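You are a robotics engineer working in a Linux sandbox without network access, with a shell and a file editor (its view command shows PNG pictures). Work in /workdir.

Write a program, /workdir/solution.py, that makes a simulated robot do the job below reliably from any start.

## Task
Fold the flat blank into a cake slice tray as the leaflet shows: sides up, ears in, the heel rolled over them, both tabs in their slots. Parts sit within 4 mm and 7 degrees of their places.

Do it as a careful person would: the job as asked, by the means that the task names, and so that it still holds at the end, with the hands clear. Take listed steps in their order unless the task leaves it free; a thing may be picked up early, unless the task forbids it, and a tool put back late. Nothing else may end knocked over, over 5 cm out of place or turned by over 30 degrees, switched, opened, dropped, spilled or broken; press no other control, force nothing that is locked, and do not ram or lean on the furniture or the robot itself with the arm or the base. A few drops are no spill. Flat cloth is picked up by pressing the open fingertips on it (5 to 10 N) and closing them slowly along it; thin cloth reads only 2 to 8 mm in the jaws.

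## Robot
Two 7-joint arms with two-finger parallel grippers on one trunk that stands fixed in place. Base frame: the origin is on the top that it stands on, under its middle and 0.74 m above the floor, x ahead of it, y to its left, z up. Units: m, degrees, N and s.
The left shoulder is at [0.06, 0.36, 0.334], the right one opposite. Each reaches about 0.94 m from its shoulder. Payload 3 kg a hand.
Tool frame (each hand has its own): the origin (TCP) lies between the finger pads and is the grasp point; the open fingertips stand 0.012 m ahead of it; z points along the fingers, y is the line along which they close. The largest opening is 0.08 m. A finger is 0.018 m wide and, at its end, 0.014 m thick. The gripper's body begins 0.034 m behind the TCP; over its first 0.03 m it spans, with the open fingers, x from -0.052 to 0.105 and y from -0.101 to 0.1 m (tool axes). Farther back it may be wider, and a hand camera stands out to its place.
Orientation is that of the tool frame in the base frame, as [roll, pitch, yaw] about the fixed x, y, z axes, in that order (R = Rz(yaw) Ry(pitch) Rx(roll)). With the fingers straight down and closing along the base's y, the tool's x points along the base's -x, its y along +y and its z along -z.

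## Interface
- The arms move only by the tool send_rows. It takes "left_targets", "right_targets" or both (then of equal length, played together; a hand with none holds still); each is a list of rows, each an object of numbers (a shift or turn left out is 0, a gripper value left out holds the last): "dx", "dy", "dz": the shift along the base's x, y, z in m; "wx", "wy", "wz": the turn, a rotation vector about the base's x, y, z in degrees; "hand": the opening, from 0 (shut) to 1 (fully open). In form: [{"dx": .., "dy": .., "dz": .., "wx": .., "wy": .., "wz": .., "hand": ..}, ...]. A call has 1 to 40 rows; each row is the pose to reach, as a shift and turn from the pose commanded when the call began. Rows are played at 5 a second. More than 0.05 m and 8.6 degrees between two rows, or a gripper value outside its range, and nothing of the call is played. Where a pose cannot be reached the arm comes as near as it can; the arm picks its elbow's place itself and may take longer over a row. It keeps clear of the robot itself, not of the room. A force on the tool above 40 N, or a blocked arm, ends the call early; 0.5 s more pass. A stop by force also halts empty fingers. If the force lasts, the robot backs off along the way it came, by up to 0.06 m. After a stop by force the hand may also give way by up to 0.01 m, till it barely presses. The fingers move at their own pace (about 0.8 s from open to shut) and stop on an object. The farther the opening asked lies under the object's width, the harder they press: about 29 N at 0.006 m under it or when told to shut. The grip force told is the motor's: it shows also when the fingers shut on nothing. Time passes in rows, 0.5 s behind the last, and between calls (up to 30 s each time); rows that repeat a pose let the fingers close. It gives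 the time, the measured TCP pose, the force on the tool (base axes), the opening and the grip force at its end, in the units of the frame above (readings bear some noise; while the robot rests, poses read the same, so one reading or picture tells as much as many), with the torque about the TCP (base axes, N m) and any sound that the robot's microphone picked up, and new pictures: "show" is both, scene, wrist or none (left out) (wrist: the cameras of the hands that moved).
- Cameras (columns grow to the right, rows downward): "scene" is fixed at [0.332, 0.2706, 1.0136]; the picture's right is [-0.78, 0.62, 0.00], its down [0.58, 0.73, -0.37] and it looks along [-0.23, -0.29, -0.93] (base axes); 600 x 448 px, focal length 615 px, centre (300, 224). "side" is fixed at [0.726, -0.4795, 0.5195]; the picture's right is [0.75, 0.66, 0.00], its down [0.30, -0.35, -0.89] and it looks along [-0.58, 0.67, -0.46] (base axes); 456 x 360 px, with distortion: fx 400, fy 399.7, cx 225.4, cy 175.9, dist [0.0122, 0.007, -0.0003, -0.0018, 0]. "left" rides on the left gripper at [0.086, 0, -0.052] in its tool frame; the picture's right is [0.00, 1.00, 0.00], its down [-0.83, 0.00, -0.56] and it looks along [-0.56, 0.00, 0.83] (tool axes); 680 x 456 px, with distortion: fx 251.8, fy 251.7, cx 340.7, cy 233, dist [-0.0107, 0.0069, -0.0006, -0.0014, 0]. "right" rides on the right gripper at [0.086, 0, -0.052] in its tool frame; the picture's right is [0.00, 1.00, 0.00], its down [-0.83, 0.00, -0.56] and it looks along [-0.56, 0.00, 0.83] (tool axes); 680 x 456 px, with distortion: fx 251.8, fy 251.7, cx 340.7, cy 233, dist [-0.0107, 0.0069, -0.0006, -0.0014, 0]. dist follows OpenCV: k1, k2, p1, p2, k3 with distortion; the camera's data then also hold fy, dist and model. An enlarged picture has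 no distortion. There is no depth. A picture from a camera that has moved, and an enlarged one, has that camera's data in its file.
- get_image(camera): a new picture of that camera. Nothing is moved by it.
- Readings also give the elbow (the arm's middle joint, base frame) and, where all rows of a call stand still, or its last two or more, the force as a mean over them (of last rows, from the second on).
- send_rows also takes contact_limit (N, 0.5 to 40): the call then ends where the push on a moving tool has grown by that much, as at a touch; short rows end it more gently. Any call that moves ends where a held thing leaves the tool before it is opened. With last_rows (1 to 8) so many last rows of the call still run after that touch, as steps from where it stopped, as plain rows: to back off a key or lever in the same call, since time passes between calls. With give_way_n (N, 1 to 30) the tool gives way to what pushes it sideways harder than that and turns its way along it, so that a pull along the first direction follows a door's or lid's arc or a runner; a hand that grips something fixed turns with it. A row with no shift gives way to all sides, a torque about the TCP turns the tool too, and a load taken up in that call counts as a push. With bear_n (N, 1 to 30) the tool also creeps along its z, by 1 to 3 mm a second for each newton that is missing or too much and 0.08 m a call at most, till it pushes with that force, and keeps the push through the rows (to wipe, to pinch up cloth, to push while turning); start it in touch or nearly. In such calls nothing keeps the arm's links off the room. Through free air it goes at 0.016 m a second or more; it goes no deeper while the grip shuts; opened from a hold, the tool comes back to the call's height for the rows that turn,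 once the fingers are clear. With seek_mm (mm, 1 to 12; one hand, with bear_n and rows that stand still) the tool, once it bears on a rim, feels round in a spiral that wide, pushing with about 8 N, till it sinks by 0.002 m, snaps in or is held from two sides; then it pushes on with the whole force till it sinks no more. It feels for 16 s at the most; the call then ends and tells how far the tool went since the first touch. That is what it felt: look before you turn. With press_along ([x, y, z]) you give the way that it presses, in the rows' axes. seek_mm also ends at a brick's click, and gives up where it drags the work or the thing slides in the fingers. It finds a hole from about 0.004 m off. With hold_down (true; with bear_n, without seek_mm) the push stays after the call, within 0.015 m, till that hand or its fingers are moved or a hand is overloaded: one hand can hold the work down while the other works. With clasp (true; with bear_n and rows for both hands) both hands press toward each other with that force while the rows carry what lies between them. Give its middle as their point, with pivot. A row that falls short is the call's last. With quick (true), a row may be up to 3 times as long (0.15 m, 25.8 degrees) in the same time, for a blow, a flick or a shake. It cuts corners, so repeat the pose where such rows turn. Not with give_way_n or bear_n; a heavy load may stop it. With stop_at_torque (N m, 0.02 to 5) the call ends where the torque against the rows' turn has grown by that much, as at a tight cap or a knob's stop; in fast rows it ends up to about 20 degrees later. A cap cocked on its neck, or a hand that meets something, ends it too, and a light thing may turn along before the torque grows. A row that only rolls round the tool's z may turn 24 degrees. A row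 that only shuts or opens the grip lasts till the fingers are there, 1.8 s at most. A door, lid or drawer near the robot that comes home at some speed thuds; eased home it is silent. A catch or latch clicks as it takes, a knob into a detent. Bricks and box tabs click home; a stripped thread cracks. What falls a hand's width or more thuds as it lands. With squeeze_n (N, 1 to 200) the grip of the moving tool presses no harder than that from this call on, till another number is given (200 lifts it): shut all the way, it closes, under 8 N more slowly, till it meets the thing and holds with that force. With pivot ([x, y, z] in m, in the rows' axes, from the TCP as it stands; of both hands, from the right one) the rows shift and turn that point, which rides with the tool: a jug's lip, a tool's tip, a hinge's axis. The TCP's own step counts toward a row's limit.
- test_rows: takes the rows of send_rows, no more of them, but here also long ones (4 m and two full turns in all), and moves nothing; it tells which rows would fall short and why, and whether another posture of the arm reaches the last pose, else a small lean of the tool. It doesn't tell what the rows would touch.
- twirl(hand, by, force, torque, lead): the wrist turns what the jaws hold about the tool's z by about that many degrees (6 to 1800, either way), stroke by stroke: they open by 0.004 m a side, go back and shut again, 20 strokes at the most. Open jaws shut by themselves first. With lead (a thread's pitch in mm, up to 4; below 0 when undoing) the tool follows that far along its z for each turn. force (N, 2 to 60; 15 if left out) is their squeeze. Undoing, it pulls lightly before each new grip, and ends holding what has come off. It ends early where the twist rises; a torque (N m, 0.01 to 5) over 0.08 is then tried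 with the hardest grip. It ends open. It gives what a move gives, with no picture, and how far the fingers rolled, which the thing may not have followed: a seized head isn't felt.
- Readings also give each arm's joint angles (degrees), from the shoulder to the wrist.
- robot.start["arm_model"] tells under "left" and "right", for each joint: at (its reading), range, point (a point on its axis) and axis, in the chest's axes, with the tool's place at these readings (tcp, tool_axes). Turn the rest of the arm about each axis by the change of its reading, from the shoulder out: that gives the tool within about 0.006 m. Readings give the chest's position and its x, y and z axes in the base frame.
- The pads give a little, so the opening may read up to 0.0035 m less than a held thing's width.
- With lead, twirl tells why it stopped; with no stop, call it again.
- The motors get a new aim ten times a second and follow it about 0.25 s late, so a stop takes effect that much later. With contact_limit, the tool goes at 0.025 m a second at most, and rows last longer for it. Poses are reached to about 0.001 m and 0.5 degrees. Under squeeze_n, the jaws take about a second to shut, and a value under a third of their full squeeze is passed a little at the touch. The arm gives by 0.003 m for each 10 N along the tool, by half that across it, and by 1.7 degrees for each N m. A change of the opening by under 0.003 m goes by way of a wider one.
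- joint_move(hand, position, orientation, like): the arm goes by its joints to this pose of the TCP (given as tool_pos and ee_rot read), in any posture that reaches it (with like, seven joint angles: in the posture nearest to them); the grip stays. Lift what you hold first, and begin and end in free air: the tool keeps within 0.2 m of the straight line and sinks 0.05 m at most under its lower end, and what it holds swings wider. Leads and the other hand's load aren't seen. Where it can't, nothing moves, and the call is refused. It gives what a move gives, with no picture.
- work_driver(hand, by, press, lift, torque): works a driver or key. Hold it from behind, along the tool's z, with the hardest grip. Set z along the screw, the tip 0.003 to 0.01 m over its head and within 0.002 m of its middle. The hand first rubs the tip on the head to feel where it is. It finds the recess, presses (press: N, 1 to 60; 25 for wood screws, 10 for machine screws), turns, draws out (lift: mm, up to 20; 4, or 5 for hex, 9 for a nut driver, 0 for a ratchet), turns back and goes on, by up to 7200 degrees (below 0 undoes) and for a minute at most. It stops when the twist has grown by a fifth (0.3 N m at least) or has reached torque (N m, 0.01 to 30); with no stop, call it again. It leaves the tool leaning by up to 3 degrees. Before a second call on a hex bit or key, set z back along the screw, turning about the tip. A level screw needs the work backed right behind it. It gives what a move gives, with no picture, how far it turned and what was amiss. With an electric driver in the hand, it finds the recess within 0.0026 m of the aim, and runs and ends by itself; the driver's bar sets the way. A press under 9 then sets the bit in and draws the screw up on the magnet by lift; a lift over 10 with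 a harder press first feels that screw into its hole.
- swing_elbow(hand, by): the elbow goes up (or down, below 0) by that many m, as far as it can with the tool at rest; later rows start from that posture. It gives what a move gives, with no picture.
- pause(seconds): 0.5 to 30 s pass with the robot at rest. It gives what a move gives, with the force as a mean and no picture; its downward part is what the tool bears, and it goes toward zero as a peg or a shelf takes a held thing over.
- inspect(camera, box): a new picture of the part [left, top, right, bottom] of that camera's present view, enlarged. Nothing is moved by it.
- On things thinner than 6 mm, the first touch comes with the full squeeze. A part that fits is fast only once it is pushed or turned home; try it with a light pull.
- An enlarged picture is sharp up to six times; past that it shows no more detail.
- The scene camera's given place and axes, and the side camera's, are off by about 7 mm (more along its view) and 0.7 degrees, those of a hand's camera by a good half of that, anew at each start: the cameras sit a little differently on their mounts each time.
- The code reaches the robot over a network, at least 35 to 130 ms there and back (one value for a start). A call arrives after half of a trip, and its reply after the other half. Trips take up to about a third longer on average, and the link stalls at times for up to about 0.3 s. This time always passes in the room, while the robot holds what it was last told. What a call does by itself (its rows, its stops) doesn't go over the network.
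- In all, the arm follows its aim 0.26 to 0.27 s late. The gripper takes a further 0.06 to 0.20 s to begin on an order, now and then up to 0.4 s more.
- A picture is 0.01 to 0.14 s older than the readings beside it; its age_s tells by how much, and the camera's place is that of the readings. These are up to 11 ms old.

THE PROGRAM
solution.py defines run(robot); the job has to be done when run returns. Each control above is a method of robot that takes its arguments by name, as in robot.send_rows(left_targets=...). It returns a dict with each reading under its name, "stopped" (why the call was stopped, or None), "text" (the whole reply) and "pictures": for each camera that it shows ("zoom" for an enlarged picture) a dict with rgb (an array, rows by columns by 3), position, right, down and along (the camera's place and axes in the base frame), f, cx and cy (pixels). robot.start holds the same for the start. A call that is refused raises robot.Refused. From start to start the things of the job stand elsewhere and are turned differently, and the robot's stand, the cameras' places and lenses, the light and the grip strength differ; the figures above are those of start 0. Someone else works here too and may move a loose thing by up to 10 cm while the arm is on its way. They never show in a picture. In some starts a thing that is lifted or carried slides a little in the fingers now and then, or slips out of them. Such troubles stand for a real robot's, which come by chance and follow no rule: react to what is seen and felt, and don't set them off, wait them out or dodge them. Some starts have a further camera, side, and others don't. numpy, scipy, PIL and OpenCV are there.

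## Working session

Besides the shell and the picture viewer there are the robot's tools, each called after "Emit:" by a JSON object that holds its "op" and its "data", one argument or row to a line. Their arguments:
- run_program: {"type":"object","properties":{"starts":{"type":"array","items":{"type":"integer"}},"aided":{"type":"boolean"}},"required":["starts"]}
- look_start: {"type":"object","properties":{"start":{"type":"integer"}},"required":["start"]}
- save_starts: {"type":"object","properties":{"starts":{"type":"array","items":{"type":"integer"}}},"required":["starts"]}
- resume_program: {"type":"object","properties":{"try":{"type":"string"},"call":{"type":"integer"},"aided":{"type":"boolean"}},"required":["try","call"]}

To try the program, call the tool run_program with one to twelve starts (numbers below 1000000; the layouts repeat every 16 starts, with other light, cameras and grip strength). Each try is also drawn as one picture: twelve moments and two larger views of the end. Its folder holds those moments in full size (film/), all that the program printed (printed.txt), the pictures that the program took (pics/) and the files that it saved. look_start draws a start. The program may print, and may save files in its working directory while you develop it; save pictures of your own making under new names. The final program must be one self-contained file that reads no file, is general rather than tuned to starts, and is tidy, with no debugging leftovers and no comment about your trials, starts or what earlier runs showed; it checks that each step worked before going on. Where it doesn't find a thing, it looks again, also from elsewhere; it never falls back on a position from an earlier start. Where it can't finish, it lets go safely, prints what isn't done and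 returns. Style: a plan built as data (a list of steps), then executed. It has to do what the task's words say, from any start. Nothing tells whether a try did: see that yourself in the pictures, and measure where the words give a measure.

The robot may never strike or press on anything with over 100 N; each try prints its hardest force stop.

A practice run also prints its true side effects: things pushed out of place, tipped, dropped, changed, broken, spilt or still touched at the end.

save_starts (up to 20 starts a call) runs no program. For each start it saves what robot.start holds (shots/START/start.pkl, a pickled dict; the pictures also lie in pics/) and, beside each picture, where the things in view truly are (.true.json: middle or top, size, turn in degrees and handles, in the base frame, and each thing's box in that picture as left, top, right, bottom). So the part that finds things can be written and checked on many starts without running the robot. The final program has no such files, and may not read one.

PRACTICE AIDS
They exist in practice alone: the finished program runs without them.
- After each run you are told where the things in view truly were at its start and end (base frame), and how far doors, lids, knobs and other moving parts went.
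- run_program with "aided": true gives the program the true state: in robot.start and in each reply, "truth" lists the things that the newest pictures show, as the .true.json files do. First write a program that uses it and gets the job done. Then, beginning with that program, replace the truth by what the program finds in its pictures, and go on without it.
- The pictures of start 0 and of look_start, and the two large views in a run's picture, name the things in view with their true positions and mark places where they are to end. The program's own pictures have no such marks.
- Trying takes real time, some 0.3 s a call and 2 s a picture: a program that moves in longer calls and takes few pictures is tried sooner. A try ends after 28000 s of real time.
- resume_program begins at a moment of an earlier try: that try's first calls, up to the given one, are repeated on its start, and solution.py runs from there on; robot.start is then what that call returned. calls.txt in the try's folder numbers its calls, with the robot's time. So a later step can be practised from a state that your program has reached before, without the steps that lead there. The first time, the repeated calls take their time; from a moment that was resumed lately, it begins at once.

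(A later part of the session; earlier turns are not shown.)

View /workdir/view/all_scene.png

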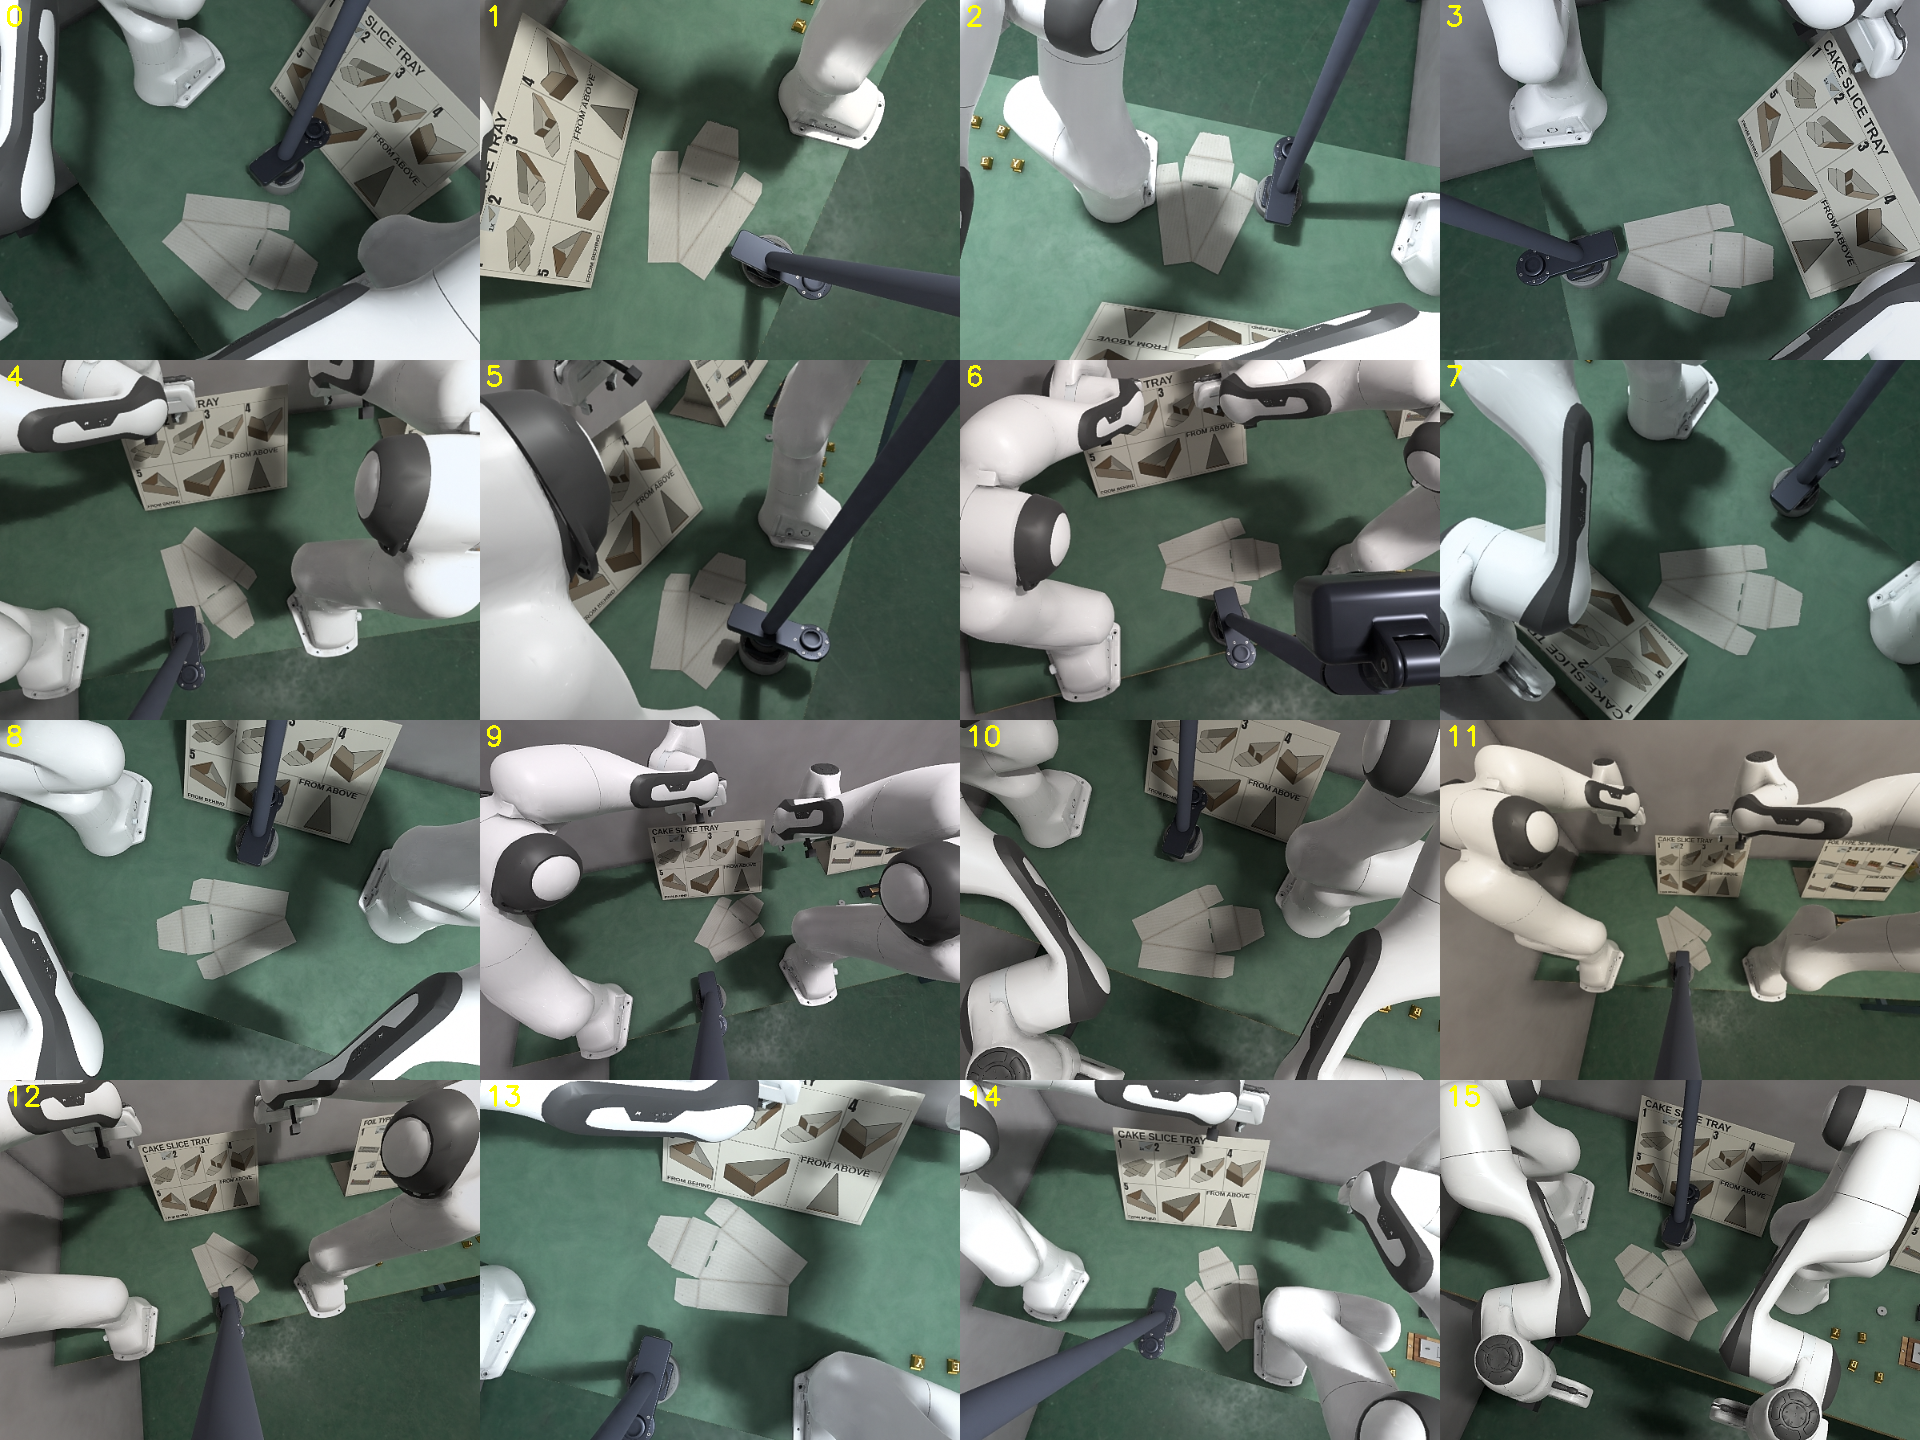

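View /workdir/view/all_side.png

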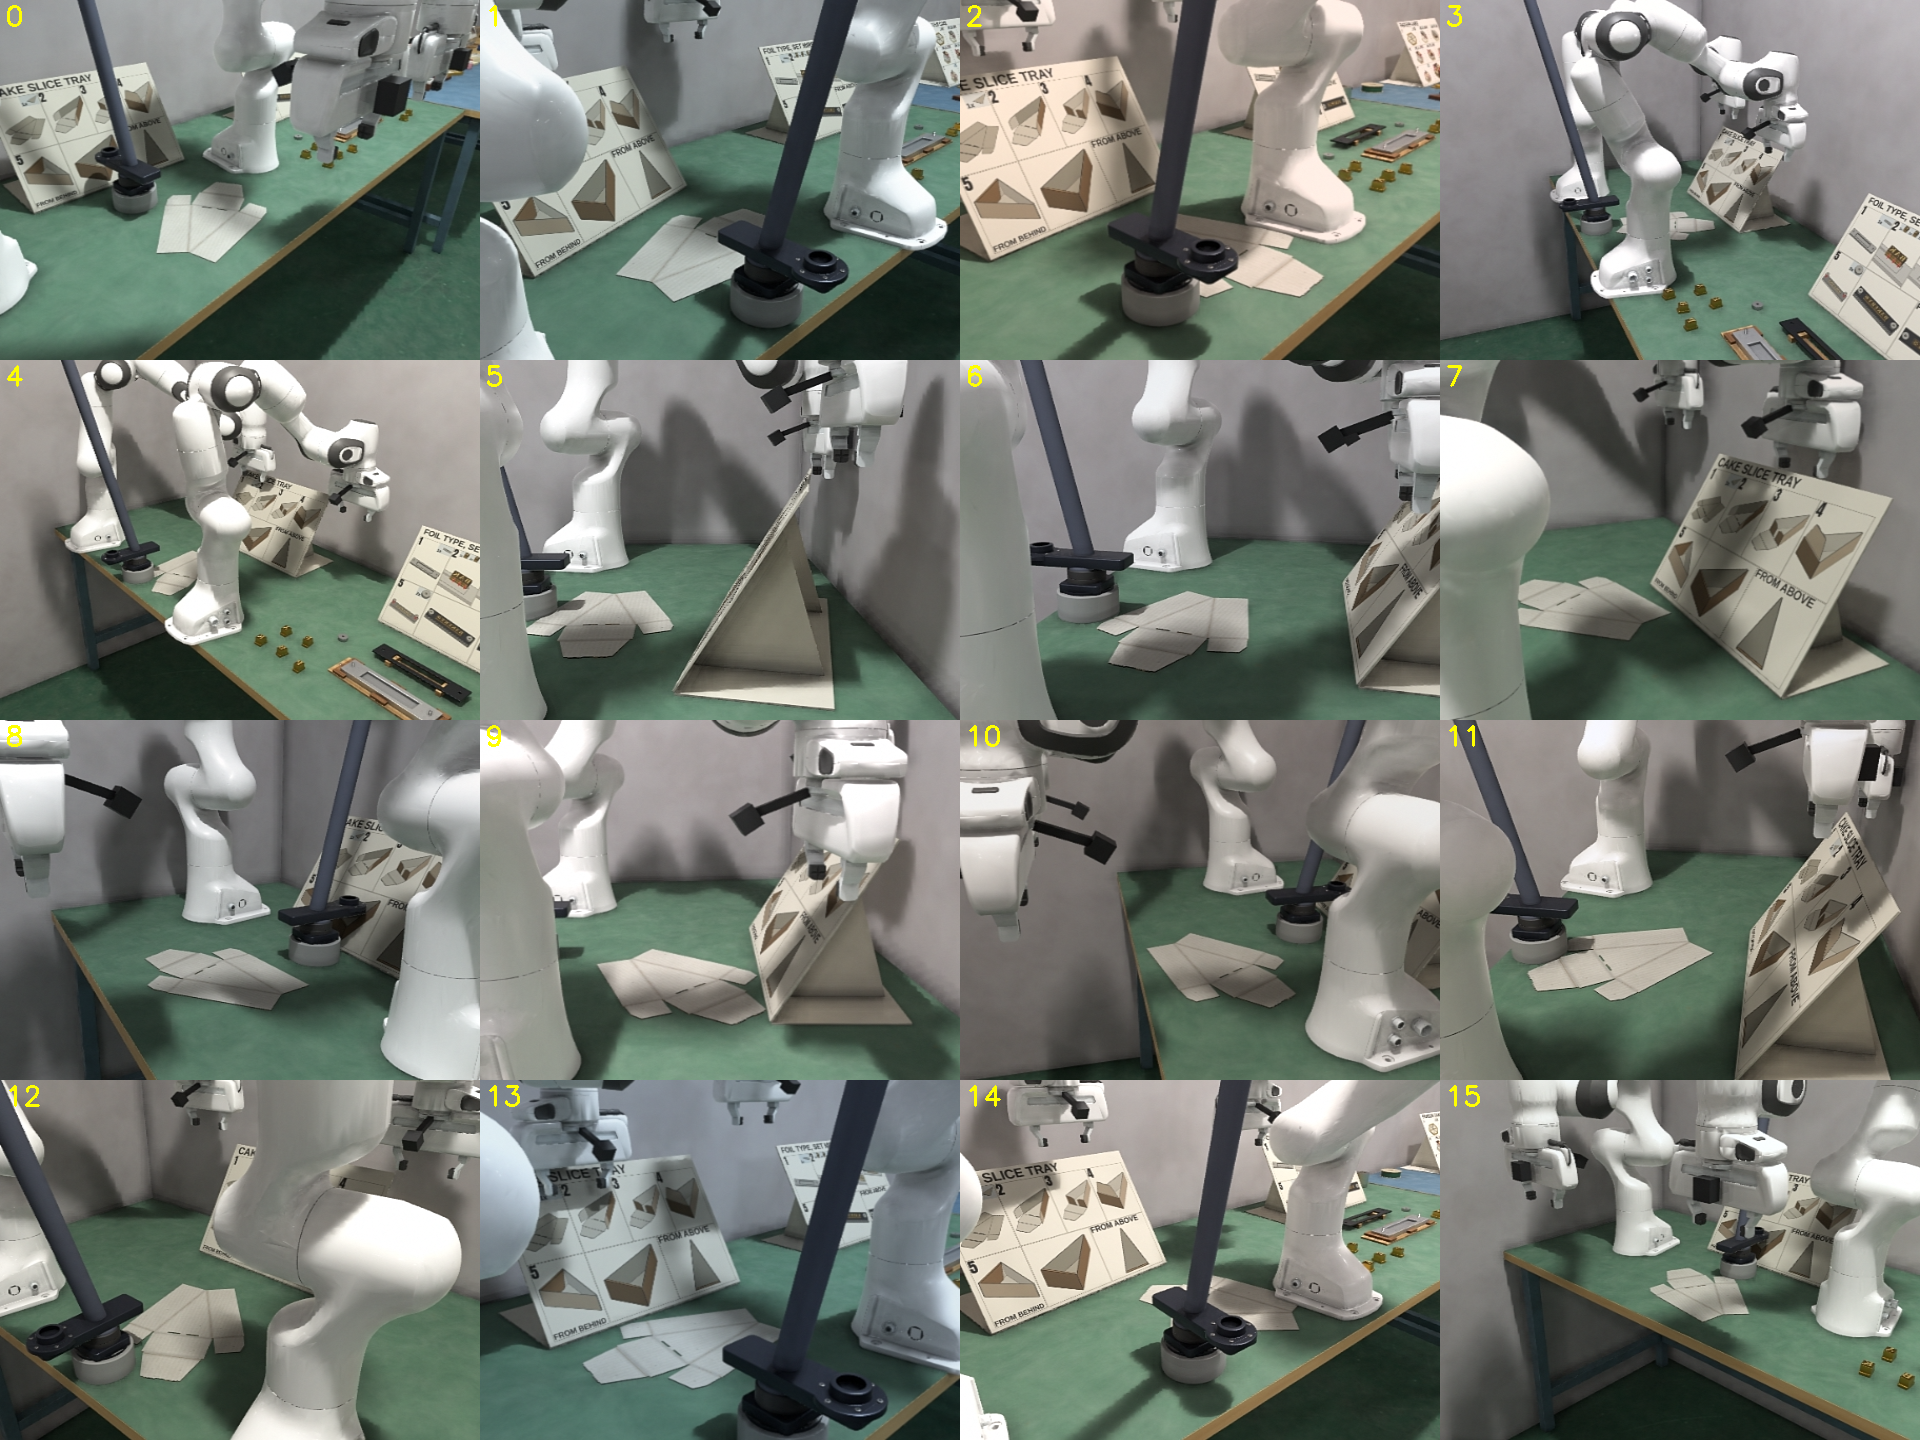

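```bash
cd /workdir; cat > solution.py <<'EOF'
import numpy as np
def run(robot):
    print(robot.start.get('truth'))
    r=robot.inspect(camera='side',box=[0,40,130,150]);print(r['text'])
    r=robot.inspect(camera='side',box=[100,50,230,160])
    r=robot.inspect(camera='side',box=[0,140,130,250])
    r=robot.inspect(camera='side',box=[100,130,230,240])
    r=robot.inspect(camera='scene',box=[180,130,350,300])
    r=robot.inspect(camera='scene',box=[180,30,370,200])
    print({k:v for k,v in r['pictures']['zoom'].items() if k!='rgb'}, r['pictures']['zoom']['rgb'].shape)
    print(r.keys())
    print([m for m in dir(robot) if not m.startswith('_')])
EOF
```

```text
(no output)
```

Emit:
{"op": "run_program", "data": {
  "starts": [14],
  "aided": true
}}

```text
start 14: the program ran to its end; ended at 0 s after 6 calls; force stops 0; side effects: none; picture: runs/002_start14/film.png
truly, at the start (base frame, m): cake slice blank middle [0.076, -0.194, 0.001], turned 124.0 degrees; leaflet middle [0.409, 0.026, 0.133], turned -81.0 degrees; cake slice blank left ear middle [0.208, -0.213, 0.001], turned to -0.0 degrees (shut 107.0, open 0.0); letter e block middle [0.11, -0.61, 0.012], turned -80.0 degrees; cake slice blank inner wall middle [0.225, -0.092, 0.001], turned to -0.0 degrees (shut 90.0, open 0.0); cake slice blank left side middle [0.1, -0.247, 0.001], turned to -0.0 degrees (shut 90.0, open 0.0); cake slice blank wall top middle [0.2, -0.109, 0.001], turned to -0.0 degrees (shut 90.0, open 0.0); letter k block middle [0.02, -0.53, 0.012], turned -82.0 degrees; letter b block middle [0.03, -0.6, 0.012], turned -96.0 degrees; cake slice blank heel wall middle [0.173, -0.127, 0.001], turned to -0.0 degrees (shut 90.0, open 0.0)
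truly, at the end (base frame, m): cake slice blank middle [0.076, -0.194, 0.001], turned 124.0 degrees; leaflet middle [0.409, 0.026, 0.133], turned -81.0 degrees; cake slice blank left ear middle [0.208, -0.213, 0.001], turned to -0.0 degrees (shut 107.0, open 0.0); letter e block middle [0.11, -0.61, 0.012], turned -80.0 degrees; cake slice blank inner wall middle [0.225, -0.092, 0.001], turned to -0.0 degrees (shut 90.0, open 0.0); cake slice blank left side middle [0.1, -0.247, 0.001], turned to -0.0 degrees (shut 90.0, open 0.0); cake slice blank wall top middle [0.2, -0.109, 0.001], turned to -0.0 degrees (shut 90.0, open 0.0); letter k block middle [0.02, -0.53, 0.012], turned -82.0 degrees; letter b block middle [0.03, -0.6, 0.012], turned -96.0 degrees; cake slice blank heel wall middle [0.173, -0.127, 0.001], turned to -0.0 degrees (shut 90.0, open 0.0)
truly, parts that move: cake slice blank left ear turns from 107 (shut) to 0 (open) degrees: -0 at the start, -0 to -0 on the way, -0 at the end; cake slice blank inner wall turns from 90 (shut) to 0 (open) degrees: -0 at the start, -0 to -0 on the way, -0 at the end; cake slice blank left side turns from 90 (shut) to 0 (open) degrees: -0 at the start, -0 to -0 on the way, -0 at the end; cake slice blank wall top turns from 90 (shut) to 0 (open) degrees: -0 at the start, -0 to -0 on the way, -0 at the end; cake slice blank heel wall turns from 90 (shut) to 0 (open) degrees: -0 at the start, -0 to -0 on the way, -0 at the end
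[{'name': 'cake slice blank', 'centre': [0.076, -0.194, 0.001], 'size': [0.112, 0.175, 0.002], 'yaw': 124.0, 'tilt': 0, 'foot_top_z': [0.0, 0.002]}, {'name': 'leaflet', 'centre': [0.409, 0.026, 0.133], 'size': [0.42, 0.193, 0.265], 'yaw': -81.0, 'tilt': 0, 'foot_top_z': [0.0, 0.265]}, {'name': 'cake slice blank left ear', 'centre': [0.208, -0.213, 0.001], 'handles': [[0.22, -0.197, 0.001]], 'moves': 'turns', 'axis': [0.29, -0.96, 0.0], 'pivot': [0.187, -0.221, 0.001], 'now': -0.0, 'shut_open': [107.0, 0.0]}, {'name': 'letter e block', 'centre': [0.11, -0.61, 0.012], 'size': [0.017, 0.028, 0.023], 'yaw': -80.0, 'tilt': 0, 'foot_top_z': [0.0, 0.023]}, {'name': 'cake slice blank inner wall', 'centre': [0.225, -0.092, 0.001], 'handles': [[0.245, -0.079, 0.001]], 'moves': 'turns', 'axis': [0.56, -0.83, 0.0], 'pivot': [0.202, -0.108, 0.001], 'now': -0.0, 'shut_open': [90.0, 0.0]}, {'name': 'cake slice blank left side', 'centre': [0.1, -0.247, 0.001], 'moves': 'turns', 'axis': [-0.96, -0.29, 0.0], 'pivot': [0.092, -0.218, 0.001], 'now': -0.0, 'shut_open': [90.0, 0.0]}, {'name': 'cake slice blank wall top', 'centre': [0.2, -0.109, 0.001], 'moves': 'turns', 'axis': [0.56, -0.83, 0.0], 'pivot': [0.198, -0.11, 0.001], 'now': -0.0, 'shut_open': [90.0, 0.0]}, {'name': 'letter k block', 'centre': [0.02, -0.53, 0.012], 'size': [0.021, 0.028, 0.023], 'yaw': -82.0, 'tilt': 0, 'foot_top_z': [0.0, 0.023]}, {'name': 'letter b block', 'centre': [0.03, -0.6, 0.012], 'size': [0.018, 0.028, 0.023], 'yaw': -96.0, 'tilt': 0, 'foot_top_z': [0.0, 0.023]}, {'name': 'cake slice blank heel wall', 'centre': [0.173, -0.127, 0.001], 'moves': 'turns', 'axis': [0.56, -0.83, 0.0], 'pivot': [0.149, -0.144, 0.001], 'now': -0.0, 'shut_open': [90.0, 0.0]}]
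3.27 times; it has an f, cx and cy of its own
{'position': array([-0.0709, -0.1266,  0.9473]), 'right': array([ 0.2566, -0.9665,  0.    ]), 'down': array([-0.9268, -0.246 , -0.2838]), 'along': array([ 0.2743,  0.0728, -0.9589]), 'f': 1018.5, 'cx': 365.9, 'cy': 511.2, 'age_s': 0.03} (448, 600, 3)
dict_keys(['stopped', 'text', '2.64 times; it has an f, cx and cy of its own', 'truth', 'pictures'])
['Refused', 'start']
```

```bash
cd /workdir; ls -R runs/002_start14; cat runs/002_start14/calls.txt; python3 -c "
import cv2,numpy as np,glob
fs=sorted(glob.glob('runs/002_start14/pics/*zoom*.png'));print(fs)
ims=[cv2.imread(f) for f in fs]
print([i.shape for i in ims])
cv2.imwrite('view/a.png',np.vstack([np.hstack(ims[0:2]),np.hstack(ims[2:4])]))
cv2.imwrite('view/b.png',np.hstack(ims[4:6]))
"
```

```text
runs/002_start14:
calls.txt
film
film.png
pics
printed.txt
solution.py

runs/002_start14/film:
00_0s.png
01_0s.png
02_0s.png
03_0s.png
04_0s.png
05_0s.png
06_0s.png
07_0s.png
08_0s.png
09_0s.png
10_0s.png
11_0s.png

runs/002_start14/pics:
000_left.json
000_left.png
000_right.json
000_right.png
000_scene.json
000_scene.png
000_side.json
000_side.png
001_zoom.json
001_zoom.png
002_zoom.json
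002_zoom.png
003_zoom.json
003_zoom.png
004_zoom.json
004_zoom.png
005_zoom.json
005_zoom.png
006_zoom.json
006_zoom.png
1 0.1 s inspect
2 0.1 s inspect
3 0.2 s inspect
4 0.3 s inspect
5 0.3 s inspect
6 0.4 s inspect
['runs/002_start14/pics/001_zoom.png', 'runs/002_start14/pics/002_zoom.png', 'runs/002_start14/pics/003_zoom.png', 'runs/002_start14/pics/004_zoom.png', 'runs/002_start14/pics/005_zoom.png', 'runs/002_start14/pics/006_zoom.png']
[(360, 456, 3), (360, 456, 3), (360, 456, 3), (360, 456, 3), (448, 600, 3), (448, 600, 3)]
```

View /workdir/view/a.png

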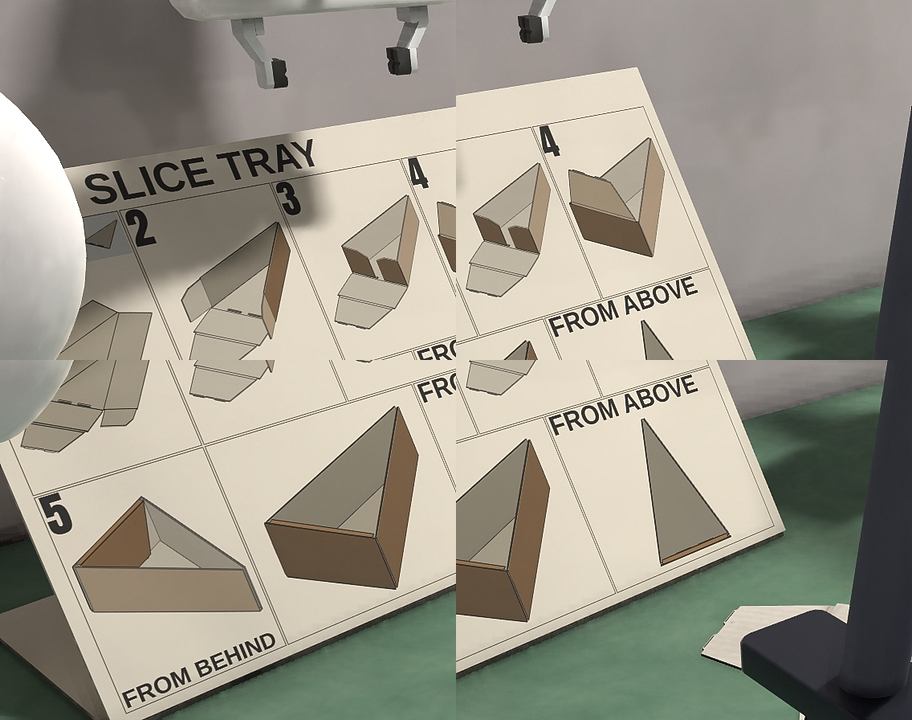

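View /workdir/runs/002_start14/film.png

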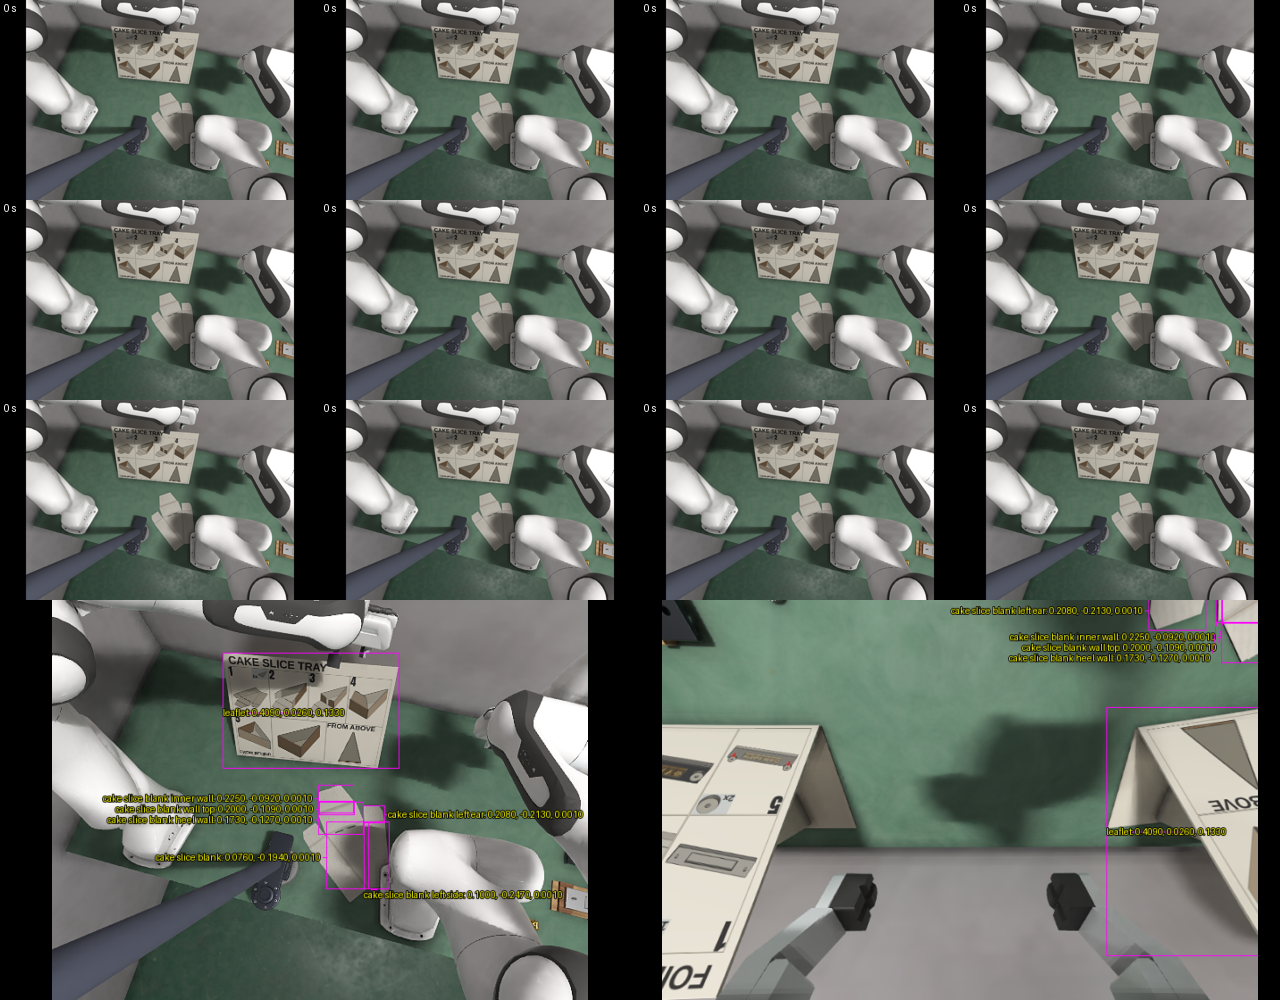

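```bash
mkdir -p /workdir/dev; cd /workdir; cat > dev/lib.py <<'EOF'
import numpy as np, cv2
from scipy.spatial.transform import Rotation as Rot
np.set_printoptions(precision=4,suppress=True,linewidth=200)
HANDS=('left','right')
def unit(v):
    v=np.asarray(v,float); return v/np.linalg.norm(v)
def rot(axis,deg): return Rot.from_rotvec(unit(axis)*np.radians(deg)).as_matrix()
def pose(p,R=np.eye(3)):
    T=np.eye(4);T[:3,:3]=R;T[:3,3]=p;return T
def frame(z,y):
    z=unit(z);y=unit(np.asarray(y,float)-z*np.dot(y,z));return np.column_stack([np.cross(y,z),y,z])
def about(point,axis,deg):
    R=rot(axis,deg);point=np.asarray(point,float);return pose(point-R@point,R)
def shifted(T,d):
    T=T.copy();T[:3,3]+=d;return T
def lerp(A,B,s):
    w=Rot.from_matrix(B[:3,:3]@A[:3,:3].T).as_rotvec()
    return pose(A[:3,3]*(1-s)+B[:3,3]*s,Rot.from_rotvec(w*s).as_matrix()@A[:3,:3])
def dist(A,B):
    return np.linalg.norm(A[:3,3]-B[:3,3]),np.degrees(Rot.from_matrix(B[:3,:3]@A[:3,:3].T).magnitude())
def rpy(T): return Rot.from_matrix(T[:3,:3]).as_euler('xyz',degrees=True)
class Bot:
    def __init__(s,robot):
        s.r=robot;s.last=dict(robot.start);s.cmd={h:s.meas(h) for h in HANDS};s.n=0
        s.grip={h:None for h in HANDS}
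    def meas(s,h):
        return pose(s.last[h+'_tool_pos'],Rot.from_euler('xyz',s.last[h+'_ee_rot'],degrees=True).as_matrix())
    def upd(s,r):
        s.last.update(r);s.n+=1;return r
    def rows(s,h,Ts,gs):
        out=[];C=s.cmd[h]
        for T,g in zip(Ts,gs):
            d=T[:3,3]-C[:3,3];w=np.degrees(Rot.from_matrix(T[:3,:3]@C[:3,:3].T).as_rotvec())
            r=dict(dx=d[0],dy=d[1],dz=d[2],wx=w[0],wy=w[1],wz=w[2]);r={k:float(v) for k,v in r.items()}
            if g is not None:r['hand']=float(np.clip(g/0.08,0,1))
            out.append(r)
        return out
    def play(s,paths,gaps=None,**kw):
        gaps=gaps or {}
        n=max(len(v) for v in paths.values())
        paths={h:list(v)+[v[-1]]*(n-len(v)) for h,v in paths.items()}
        G={h:(list(gaps[h])+[gaps[h][-1]]*(n-len(gaps[h])) if isinstance(gaps.get(h),(list,np.ndarray)) else [gaps.get(h)]*n) for h in paths}
        for i in range(0,n,40):
            a={h+'_targets':s.rows(h,v[i:i+40],G[h][i:i+40]) for h,v in paths.items()}
            r=s.upd(s.r.send_rows(**a,**kw))
            for h,v in paths.items(): s.cmd[h]=v[i:i+40][-1].copy()
            extra=[l for l in r['text'].split('\n') if not l.startswith(('left_','right_','time','chest'))]
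            if extra or r['stopped']: print('   !',s.n,r['stopped'],extra)
            if r['stopped'] or 'bear_n' in kw:
                for h in paths: s.cmd[h]=s.meas(h)
            if r['stopped']: return r
        return r
    def line(s,A,B,step=0.04,turn=7):
        d,a=dist(A,B);n=max(1,int(np.ceil(max(d/step,a/turn)-1e-9)))
        return [lerp(A,B,(i+1)/n) for i in range(n)]
    def go(s,h,*Ts,gap=None,step=0.04,turn=7,**kw):
        P=[];A=s.cmd[h]
        for T in Ts: P+=s.line(A,T,step,turn);A=T
        return s.play({h:P},{h:gap},**kw)
    def jm(s,h,T,like=None):
        kw={} if like is None else dict(like=[float(x) for x in like])
        r=s.upd(s.r.joint_move(hand=h,position=[float(x) for x in T[:3,3]],orientation=[float(x) for x in rpy(T)],**kw));s.cmd[h]=s.meas(h);return r
    def pic(s,c):
        r=s.upd(s.r.get_image(camera=c));return r['pictures'][c]
    def zoom(s,c,box):
        r=s.upd(s.r.inspect(camera=c,box=[int(x) for x in box]));return r['pictures']['zoom']
    def zoom_at(s,c,P,size=0.15):
        if c in HANDS:
            T=s.meas(c);pic=dict(s.r.start['pictures'][c]) if c in s.r.start.get('pictures',{}) else dict(f=252,cx=340,cy=230)
            pic.update(position=(T@[.086,0,-.052,1])[:3],right=T[:3,:3]@[0,1,0],down=T[:3,:3]@[-.827,0,-.562],along=T[:3,:3]@[-.562,0,.827]);W,H=680,456
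        else:
            if not hasattr(s,'fixed'): s.fixed={}
            if c not in s.fixed: s.fixed[c]=s.r.start['pictures'][c] if c in s.r.start.get('pictures',{}) else s.pic(c)
            pic=s.fixed[c];H,W=pic['rgb'].shape[:2]
        d=np.asarray(P)[:3]-pic['position'];z=d@pic['along'];x=pic['cx']+pic['f']*(d@pic['right'])/z;y=pic['cy']+pic['f']*(d@pic['down'])/z
        w=min(size/2*pic['f']/z,W/2);hh=w*H/W
        x=np.clip(x,w,W-w);y=np.clip(y,hh,H-hh)
        return s.zoom(c,[x-w,y-hh,x+w,y+hh])
    def st(s,tag,h=None,B=None):
        for k in ([h] if h else HANDS):
            M=s.meas(k);e=(M[:3,3]-s.cmd[k][:3,3])*1000;F=np.array(s.last[k+'_ft_force']);p=M[:3,3]
            if B is not None: p=(np.linalg.inv(B)@M)[:3,3];F=B[:3,:3].T@F;e=B[:3,:3].T@e
            print(f"[{s.n}] {tag} {k[0]} p",np.round(p*1000,1),'err',np.round(e,1),round(dist(M,s.cmd[k])[1],1),'F',np.round(F,1),'gap',round(s.last[k+'_finger_gap']*1000,1),s.last[k+'_grip_force'],'q',np.round(s.last[k+'_joint angles']).astype(int))
    def ang(s,tag='',cam='scene'):
        r=s.upd(s.r.get_image(camera=cam));o=[]
        for t in r.get('truth') or []:
            if t['name']=='cake slice blank':o.append(f"base {t['centre']} yaw {t['yaw']} tilt {t['tilt']}")
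            elif 'now' in t and t['name'].startswith('cake'):o.append(f"{t['name'][17:]}={t['now']}")
        print(f'[{s.n}] {tag}',sorted(o));return r
def true_blank(truth):
    t=[t for t in truth if t['name']=='cake slice blank'][0]
    R=rot([0,0,1],t['yaw']+90);return pose(np.array([*t['centre'][:2],0])-R@[0.0875,0,0],R)
EOF
cat > dev/mk.sh <<'EOF'
#!/bin/bash
cd /workdir; cat dev/lib.py "$@" > solution.py
EOF
chmod +x dev/mk.sh
cat > dev/e1.py <<'EOF'
def run(robot):
    b=Bot(robot);B=true_blank(robot.start['truth']);print(B)
    c=(B@[0.03,0,0,1])[:3]
    # right camera straight above the blank
    R=frame([0,0,-1],[-1,0,0])   # tool x -> ?
    print(R)
    R=rot(R[:,1],34)@R
    print('along',R@[-.562,0,.827])
    T=pose(c+[0,0,0.27]-R@[.086,0,-.052],R)
    r=robot.test_rows(right_targets=b.rows('right',[T],[None]));print(r['text'])
    b.go('right',T);b.st('look')
    b.pic('right')
    b.zoom_at('right',c,0.45)
    for P in ([0,0,0],[-0.11,0,0],[-0.01,0.09,0],[-0.01,-0.09,0],[0.17,0,0]):
        b.zoom_at('right',B@[*P,1],0.2)
    b.zoom('right',[150,280,280,400])
    b.zoom_at('side',T[:3,3],0.3)
    b.zoom_at('scene',T[:3,3],0.3)
EOF
dev/mk.sh dev/e1.py
```

```text
(no output)
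```

Emit:
{"op": "run_program", "data": {
  "starts": [10],
  "aided": true
}}

```text
start 10: the program ran to its end; ended at 5 s after 12 calls; force stops 0; side effects: none; picture: runs/003_start10/film.png
truly, at the start (base frame, m): cake slice blank middle [0.233, 0.068, 0.001], turned -151.0 degrees; cake slice blank left side middle [0.289, 0.086, 0.001], turned to -0.0 degrees (shut 90.0, open 0.0); cake slice blank left ear middle [0.266, 0.197, 0.001], turned to -0.0 degrees (shut 107.0, open 0.0); letter k block middle [0.23, 0.58, 0.012], turned 98.0 degrees; cake slice blank right side middle [0.188, 0.031, 0.001], turned to -0.0 degrees (shut 90.0, open 0.0)
truly, at the end (base frame, m): cake slice blank middle [0.233, 0.068, 0.001], turned -151.0 degrees; cake slice blank heel wall middle [0.177, 0.171, 0.001], turned to -0.0 degrees (shut 90.0, open 0.0); cake slice blank wall top middle [0.161, 0.199, 0.001], turned to -0.0 degrees (shut 90.0, open 0.0); cake slice blank left ear middle [0.266, 0.197, 0.001], turned to -0.0 degrees (shut 107.0, open 0.0); cake slice blank inner wall middle [0.147, 0.225, 0.001], turned to -0.0 degrees (shut 90.0, open 0.0); cake slice blank right ear middle [0.107, 0.11, 0.001], turned to -0.0 degrees (shut 107.0, open 0.0); cake slice blank left side middle [0.289, 0.086, 0.001], turned to -0.0 degrees (shut 90.0, open 0.0); cake slice blank right side middle [0.188, 0.031, 0.001], turned to -0.0 degrees (shut 90.0, open 0.0); leaflet middle [-0.195, 0.062, 0.133], turned 88.0 degrees; letter k block middle [0.23, 0.58, 0.012], turned 98.0 degrees
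truly, parts that move: cake slice blank left side turns from 90 (shut) to 0 (open) degrees: -0 at the start, -0 to -0 on the way, -0 at the end; cake slice blank left ear turns from 107 (shut) to 0 (open) degrees: -0 at the start, -0 to -0 on the way, -0 at the end; cake slice blank right side turns from 90 (shut) to 0 (open) degrees: -0 at the start, -0 to -0 on the way, -0 at the end; cake slice blank heel wall turns from 90 (shut) to 0 (open) degrees: -0 at the start, -0 to -0 on the way, -0 at the end; cake slice blank wall top turns from 90 (shut) to 0 (open) degrees: -0 at the start, -0 to -0 on the way, -0 at the end; cake slice blank inner wall turns from 90 (shut) to 0 (open) degrees: -0 at the start, -0 to -0 on the way, -0 at the end; cake slice blank right ear turns from 107 (shut) to 0 (open) degrees: -0 at the start, -0 to -0 on the way, -0 at the end
[[ 0.4848  0.8746  0.      0.1906]
 [-0.8746  0.4848  0.      0.1445]
 [ 0.      0.      1.      0.    ]
 [ 0.      0.      0.      1.    ]]
[[-0. -1.  0.]
 [-1.  0.  0.]
 [-0.  0. -1.]]
along [ 0.      0.0035 -0.9999]
every row is in reach
   ! 1 None ["right joints allow a turn about the tool's z of: [0.0, -240.0]"]
[1] look l p [516.2 429.7 287. ] err [-0.1  0.  -0.1] 0.0 F [-0.3  0.3  0.7] gap 79.9 0.0 q [ -9 -12   0 139   0  53  -9]
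[1] look r p [205.7 161.3 179.5] err [0.6 0.8 0.7] 0.3 F [-0.9  0.1  0. ] gap 80.2 0.1 q [ 30  47  60  96 -38  97  12]
```

```bash
cd /workdir; cat > dev/m.py <<'EOF'
#!/usr/bin/env python3
"""montage: m.py run-substring cols width idx...  (pictures of a run)"""
import sys,glob,cv2,numpy as np,os
runs=sorted(glob.glob('/workdir/runs/*'),key=os.path.getmtime)
run=runs[-1] if sys.argv[1]=='last' else [r for r in runs if os.path.basename(r).startswith(sys.argv[1])][-1]
cols=int(sys.argv[2]);W=int(sys.argv[3])
fs=sorted(glob.glob(run+'/pics/*.png'));fs=[f for f in fs if not os.path.basename(f).startswith('000')]
sel=sys.argv[4:]
if sel and sel[0]=='film': fs=sorted(glob.glob(run+'/film/*.png'));sel=sel[1:]
if sel and sel[0]=='own': fs=sorted(glob.glob(run+'/*.png')+glob.glob(run+'/*/own*.png'));fs=[f for f in fs if 'film' not in f];sel=sel[1:]
if sel and not sel[0][0].isdigit() and sel[0][0] not in '-:': fs=[f for f in fs if sel[0] in os.path.basename(f)];sel=sel[1:]
if sel:
    o=[]
    for s in sel:
        o+=eval(f'fs[{s}]') if ':' in s else [fs[int(s)]]
    fs=o
print(run,[os.path.basename(f) for f in fs])
H=int(W*0.72);ims=[]
for f in fs:
    im=cv2.imread(f);k=min(W/im.shape[1],H/im.shape[0]);im=cv2.resize(im,None,fx=k,fy=k,interpolation=cv2.INTER_AREA if k<1 else cv2.INTER_CUBIC)
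    o=np.zeros((H,W,3),np.uint8);o[:im.shape[0],:im.shape[1]]=im[:H,:W];cv2.putText(o,os.path.basename(f)[:-4],(3,14),0,0.5,(0,255,255),1);ims.append(o)
while len(ims)%cols: ims.append(np.zeros((H,W,3),np.uint8))
cv2.imwrite('/workdir/view/a.png',np.vstack([np.hstack(ims[i:i+cols]) for i in range(0,len(ims),cols)]))
EOF
chmod +x dev/m.py; dev/m.py last 3 600 1:
```

```text
/workdir/runs/003_start10 ['004_zoom.png', '005_zoom.png', '006_zoom.png', '007_zoom.png', '008_zoom.png', '009_zoom.png', '011_zoom.png', '012_zoom.png', '013_zoom.png']
```

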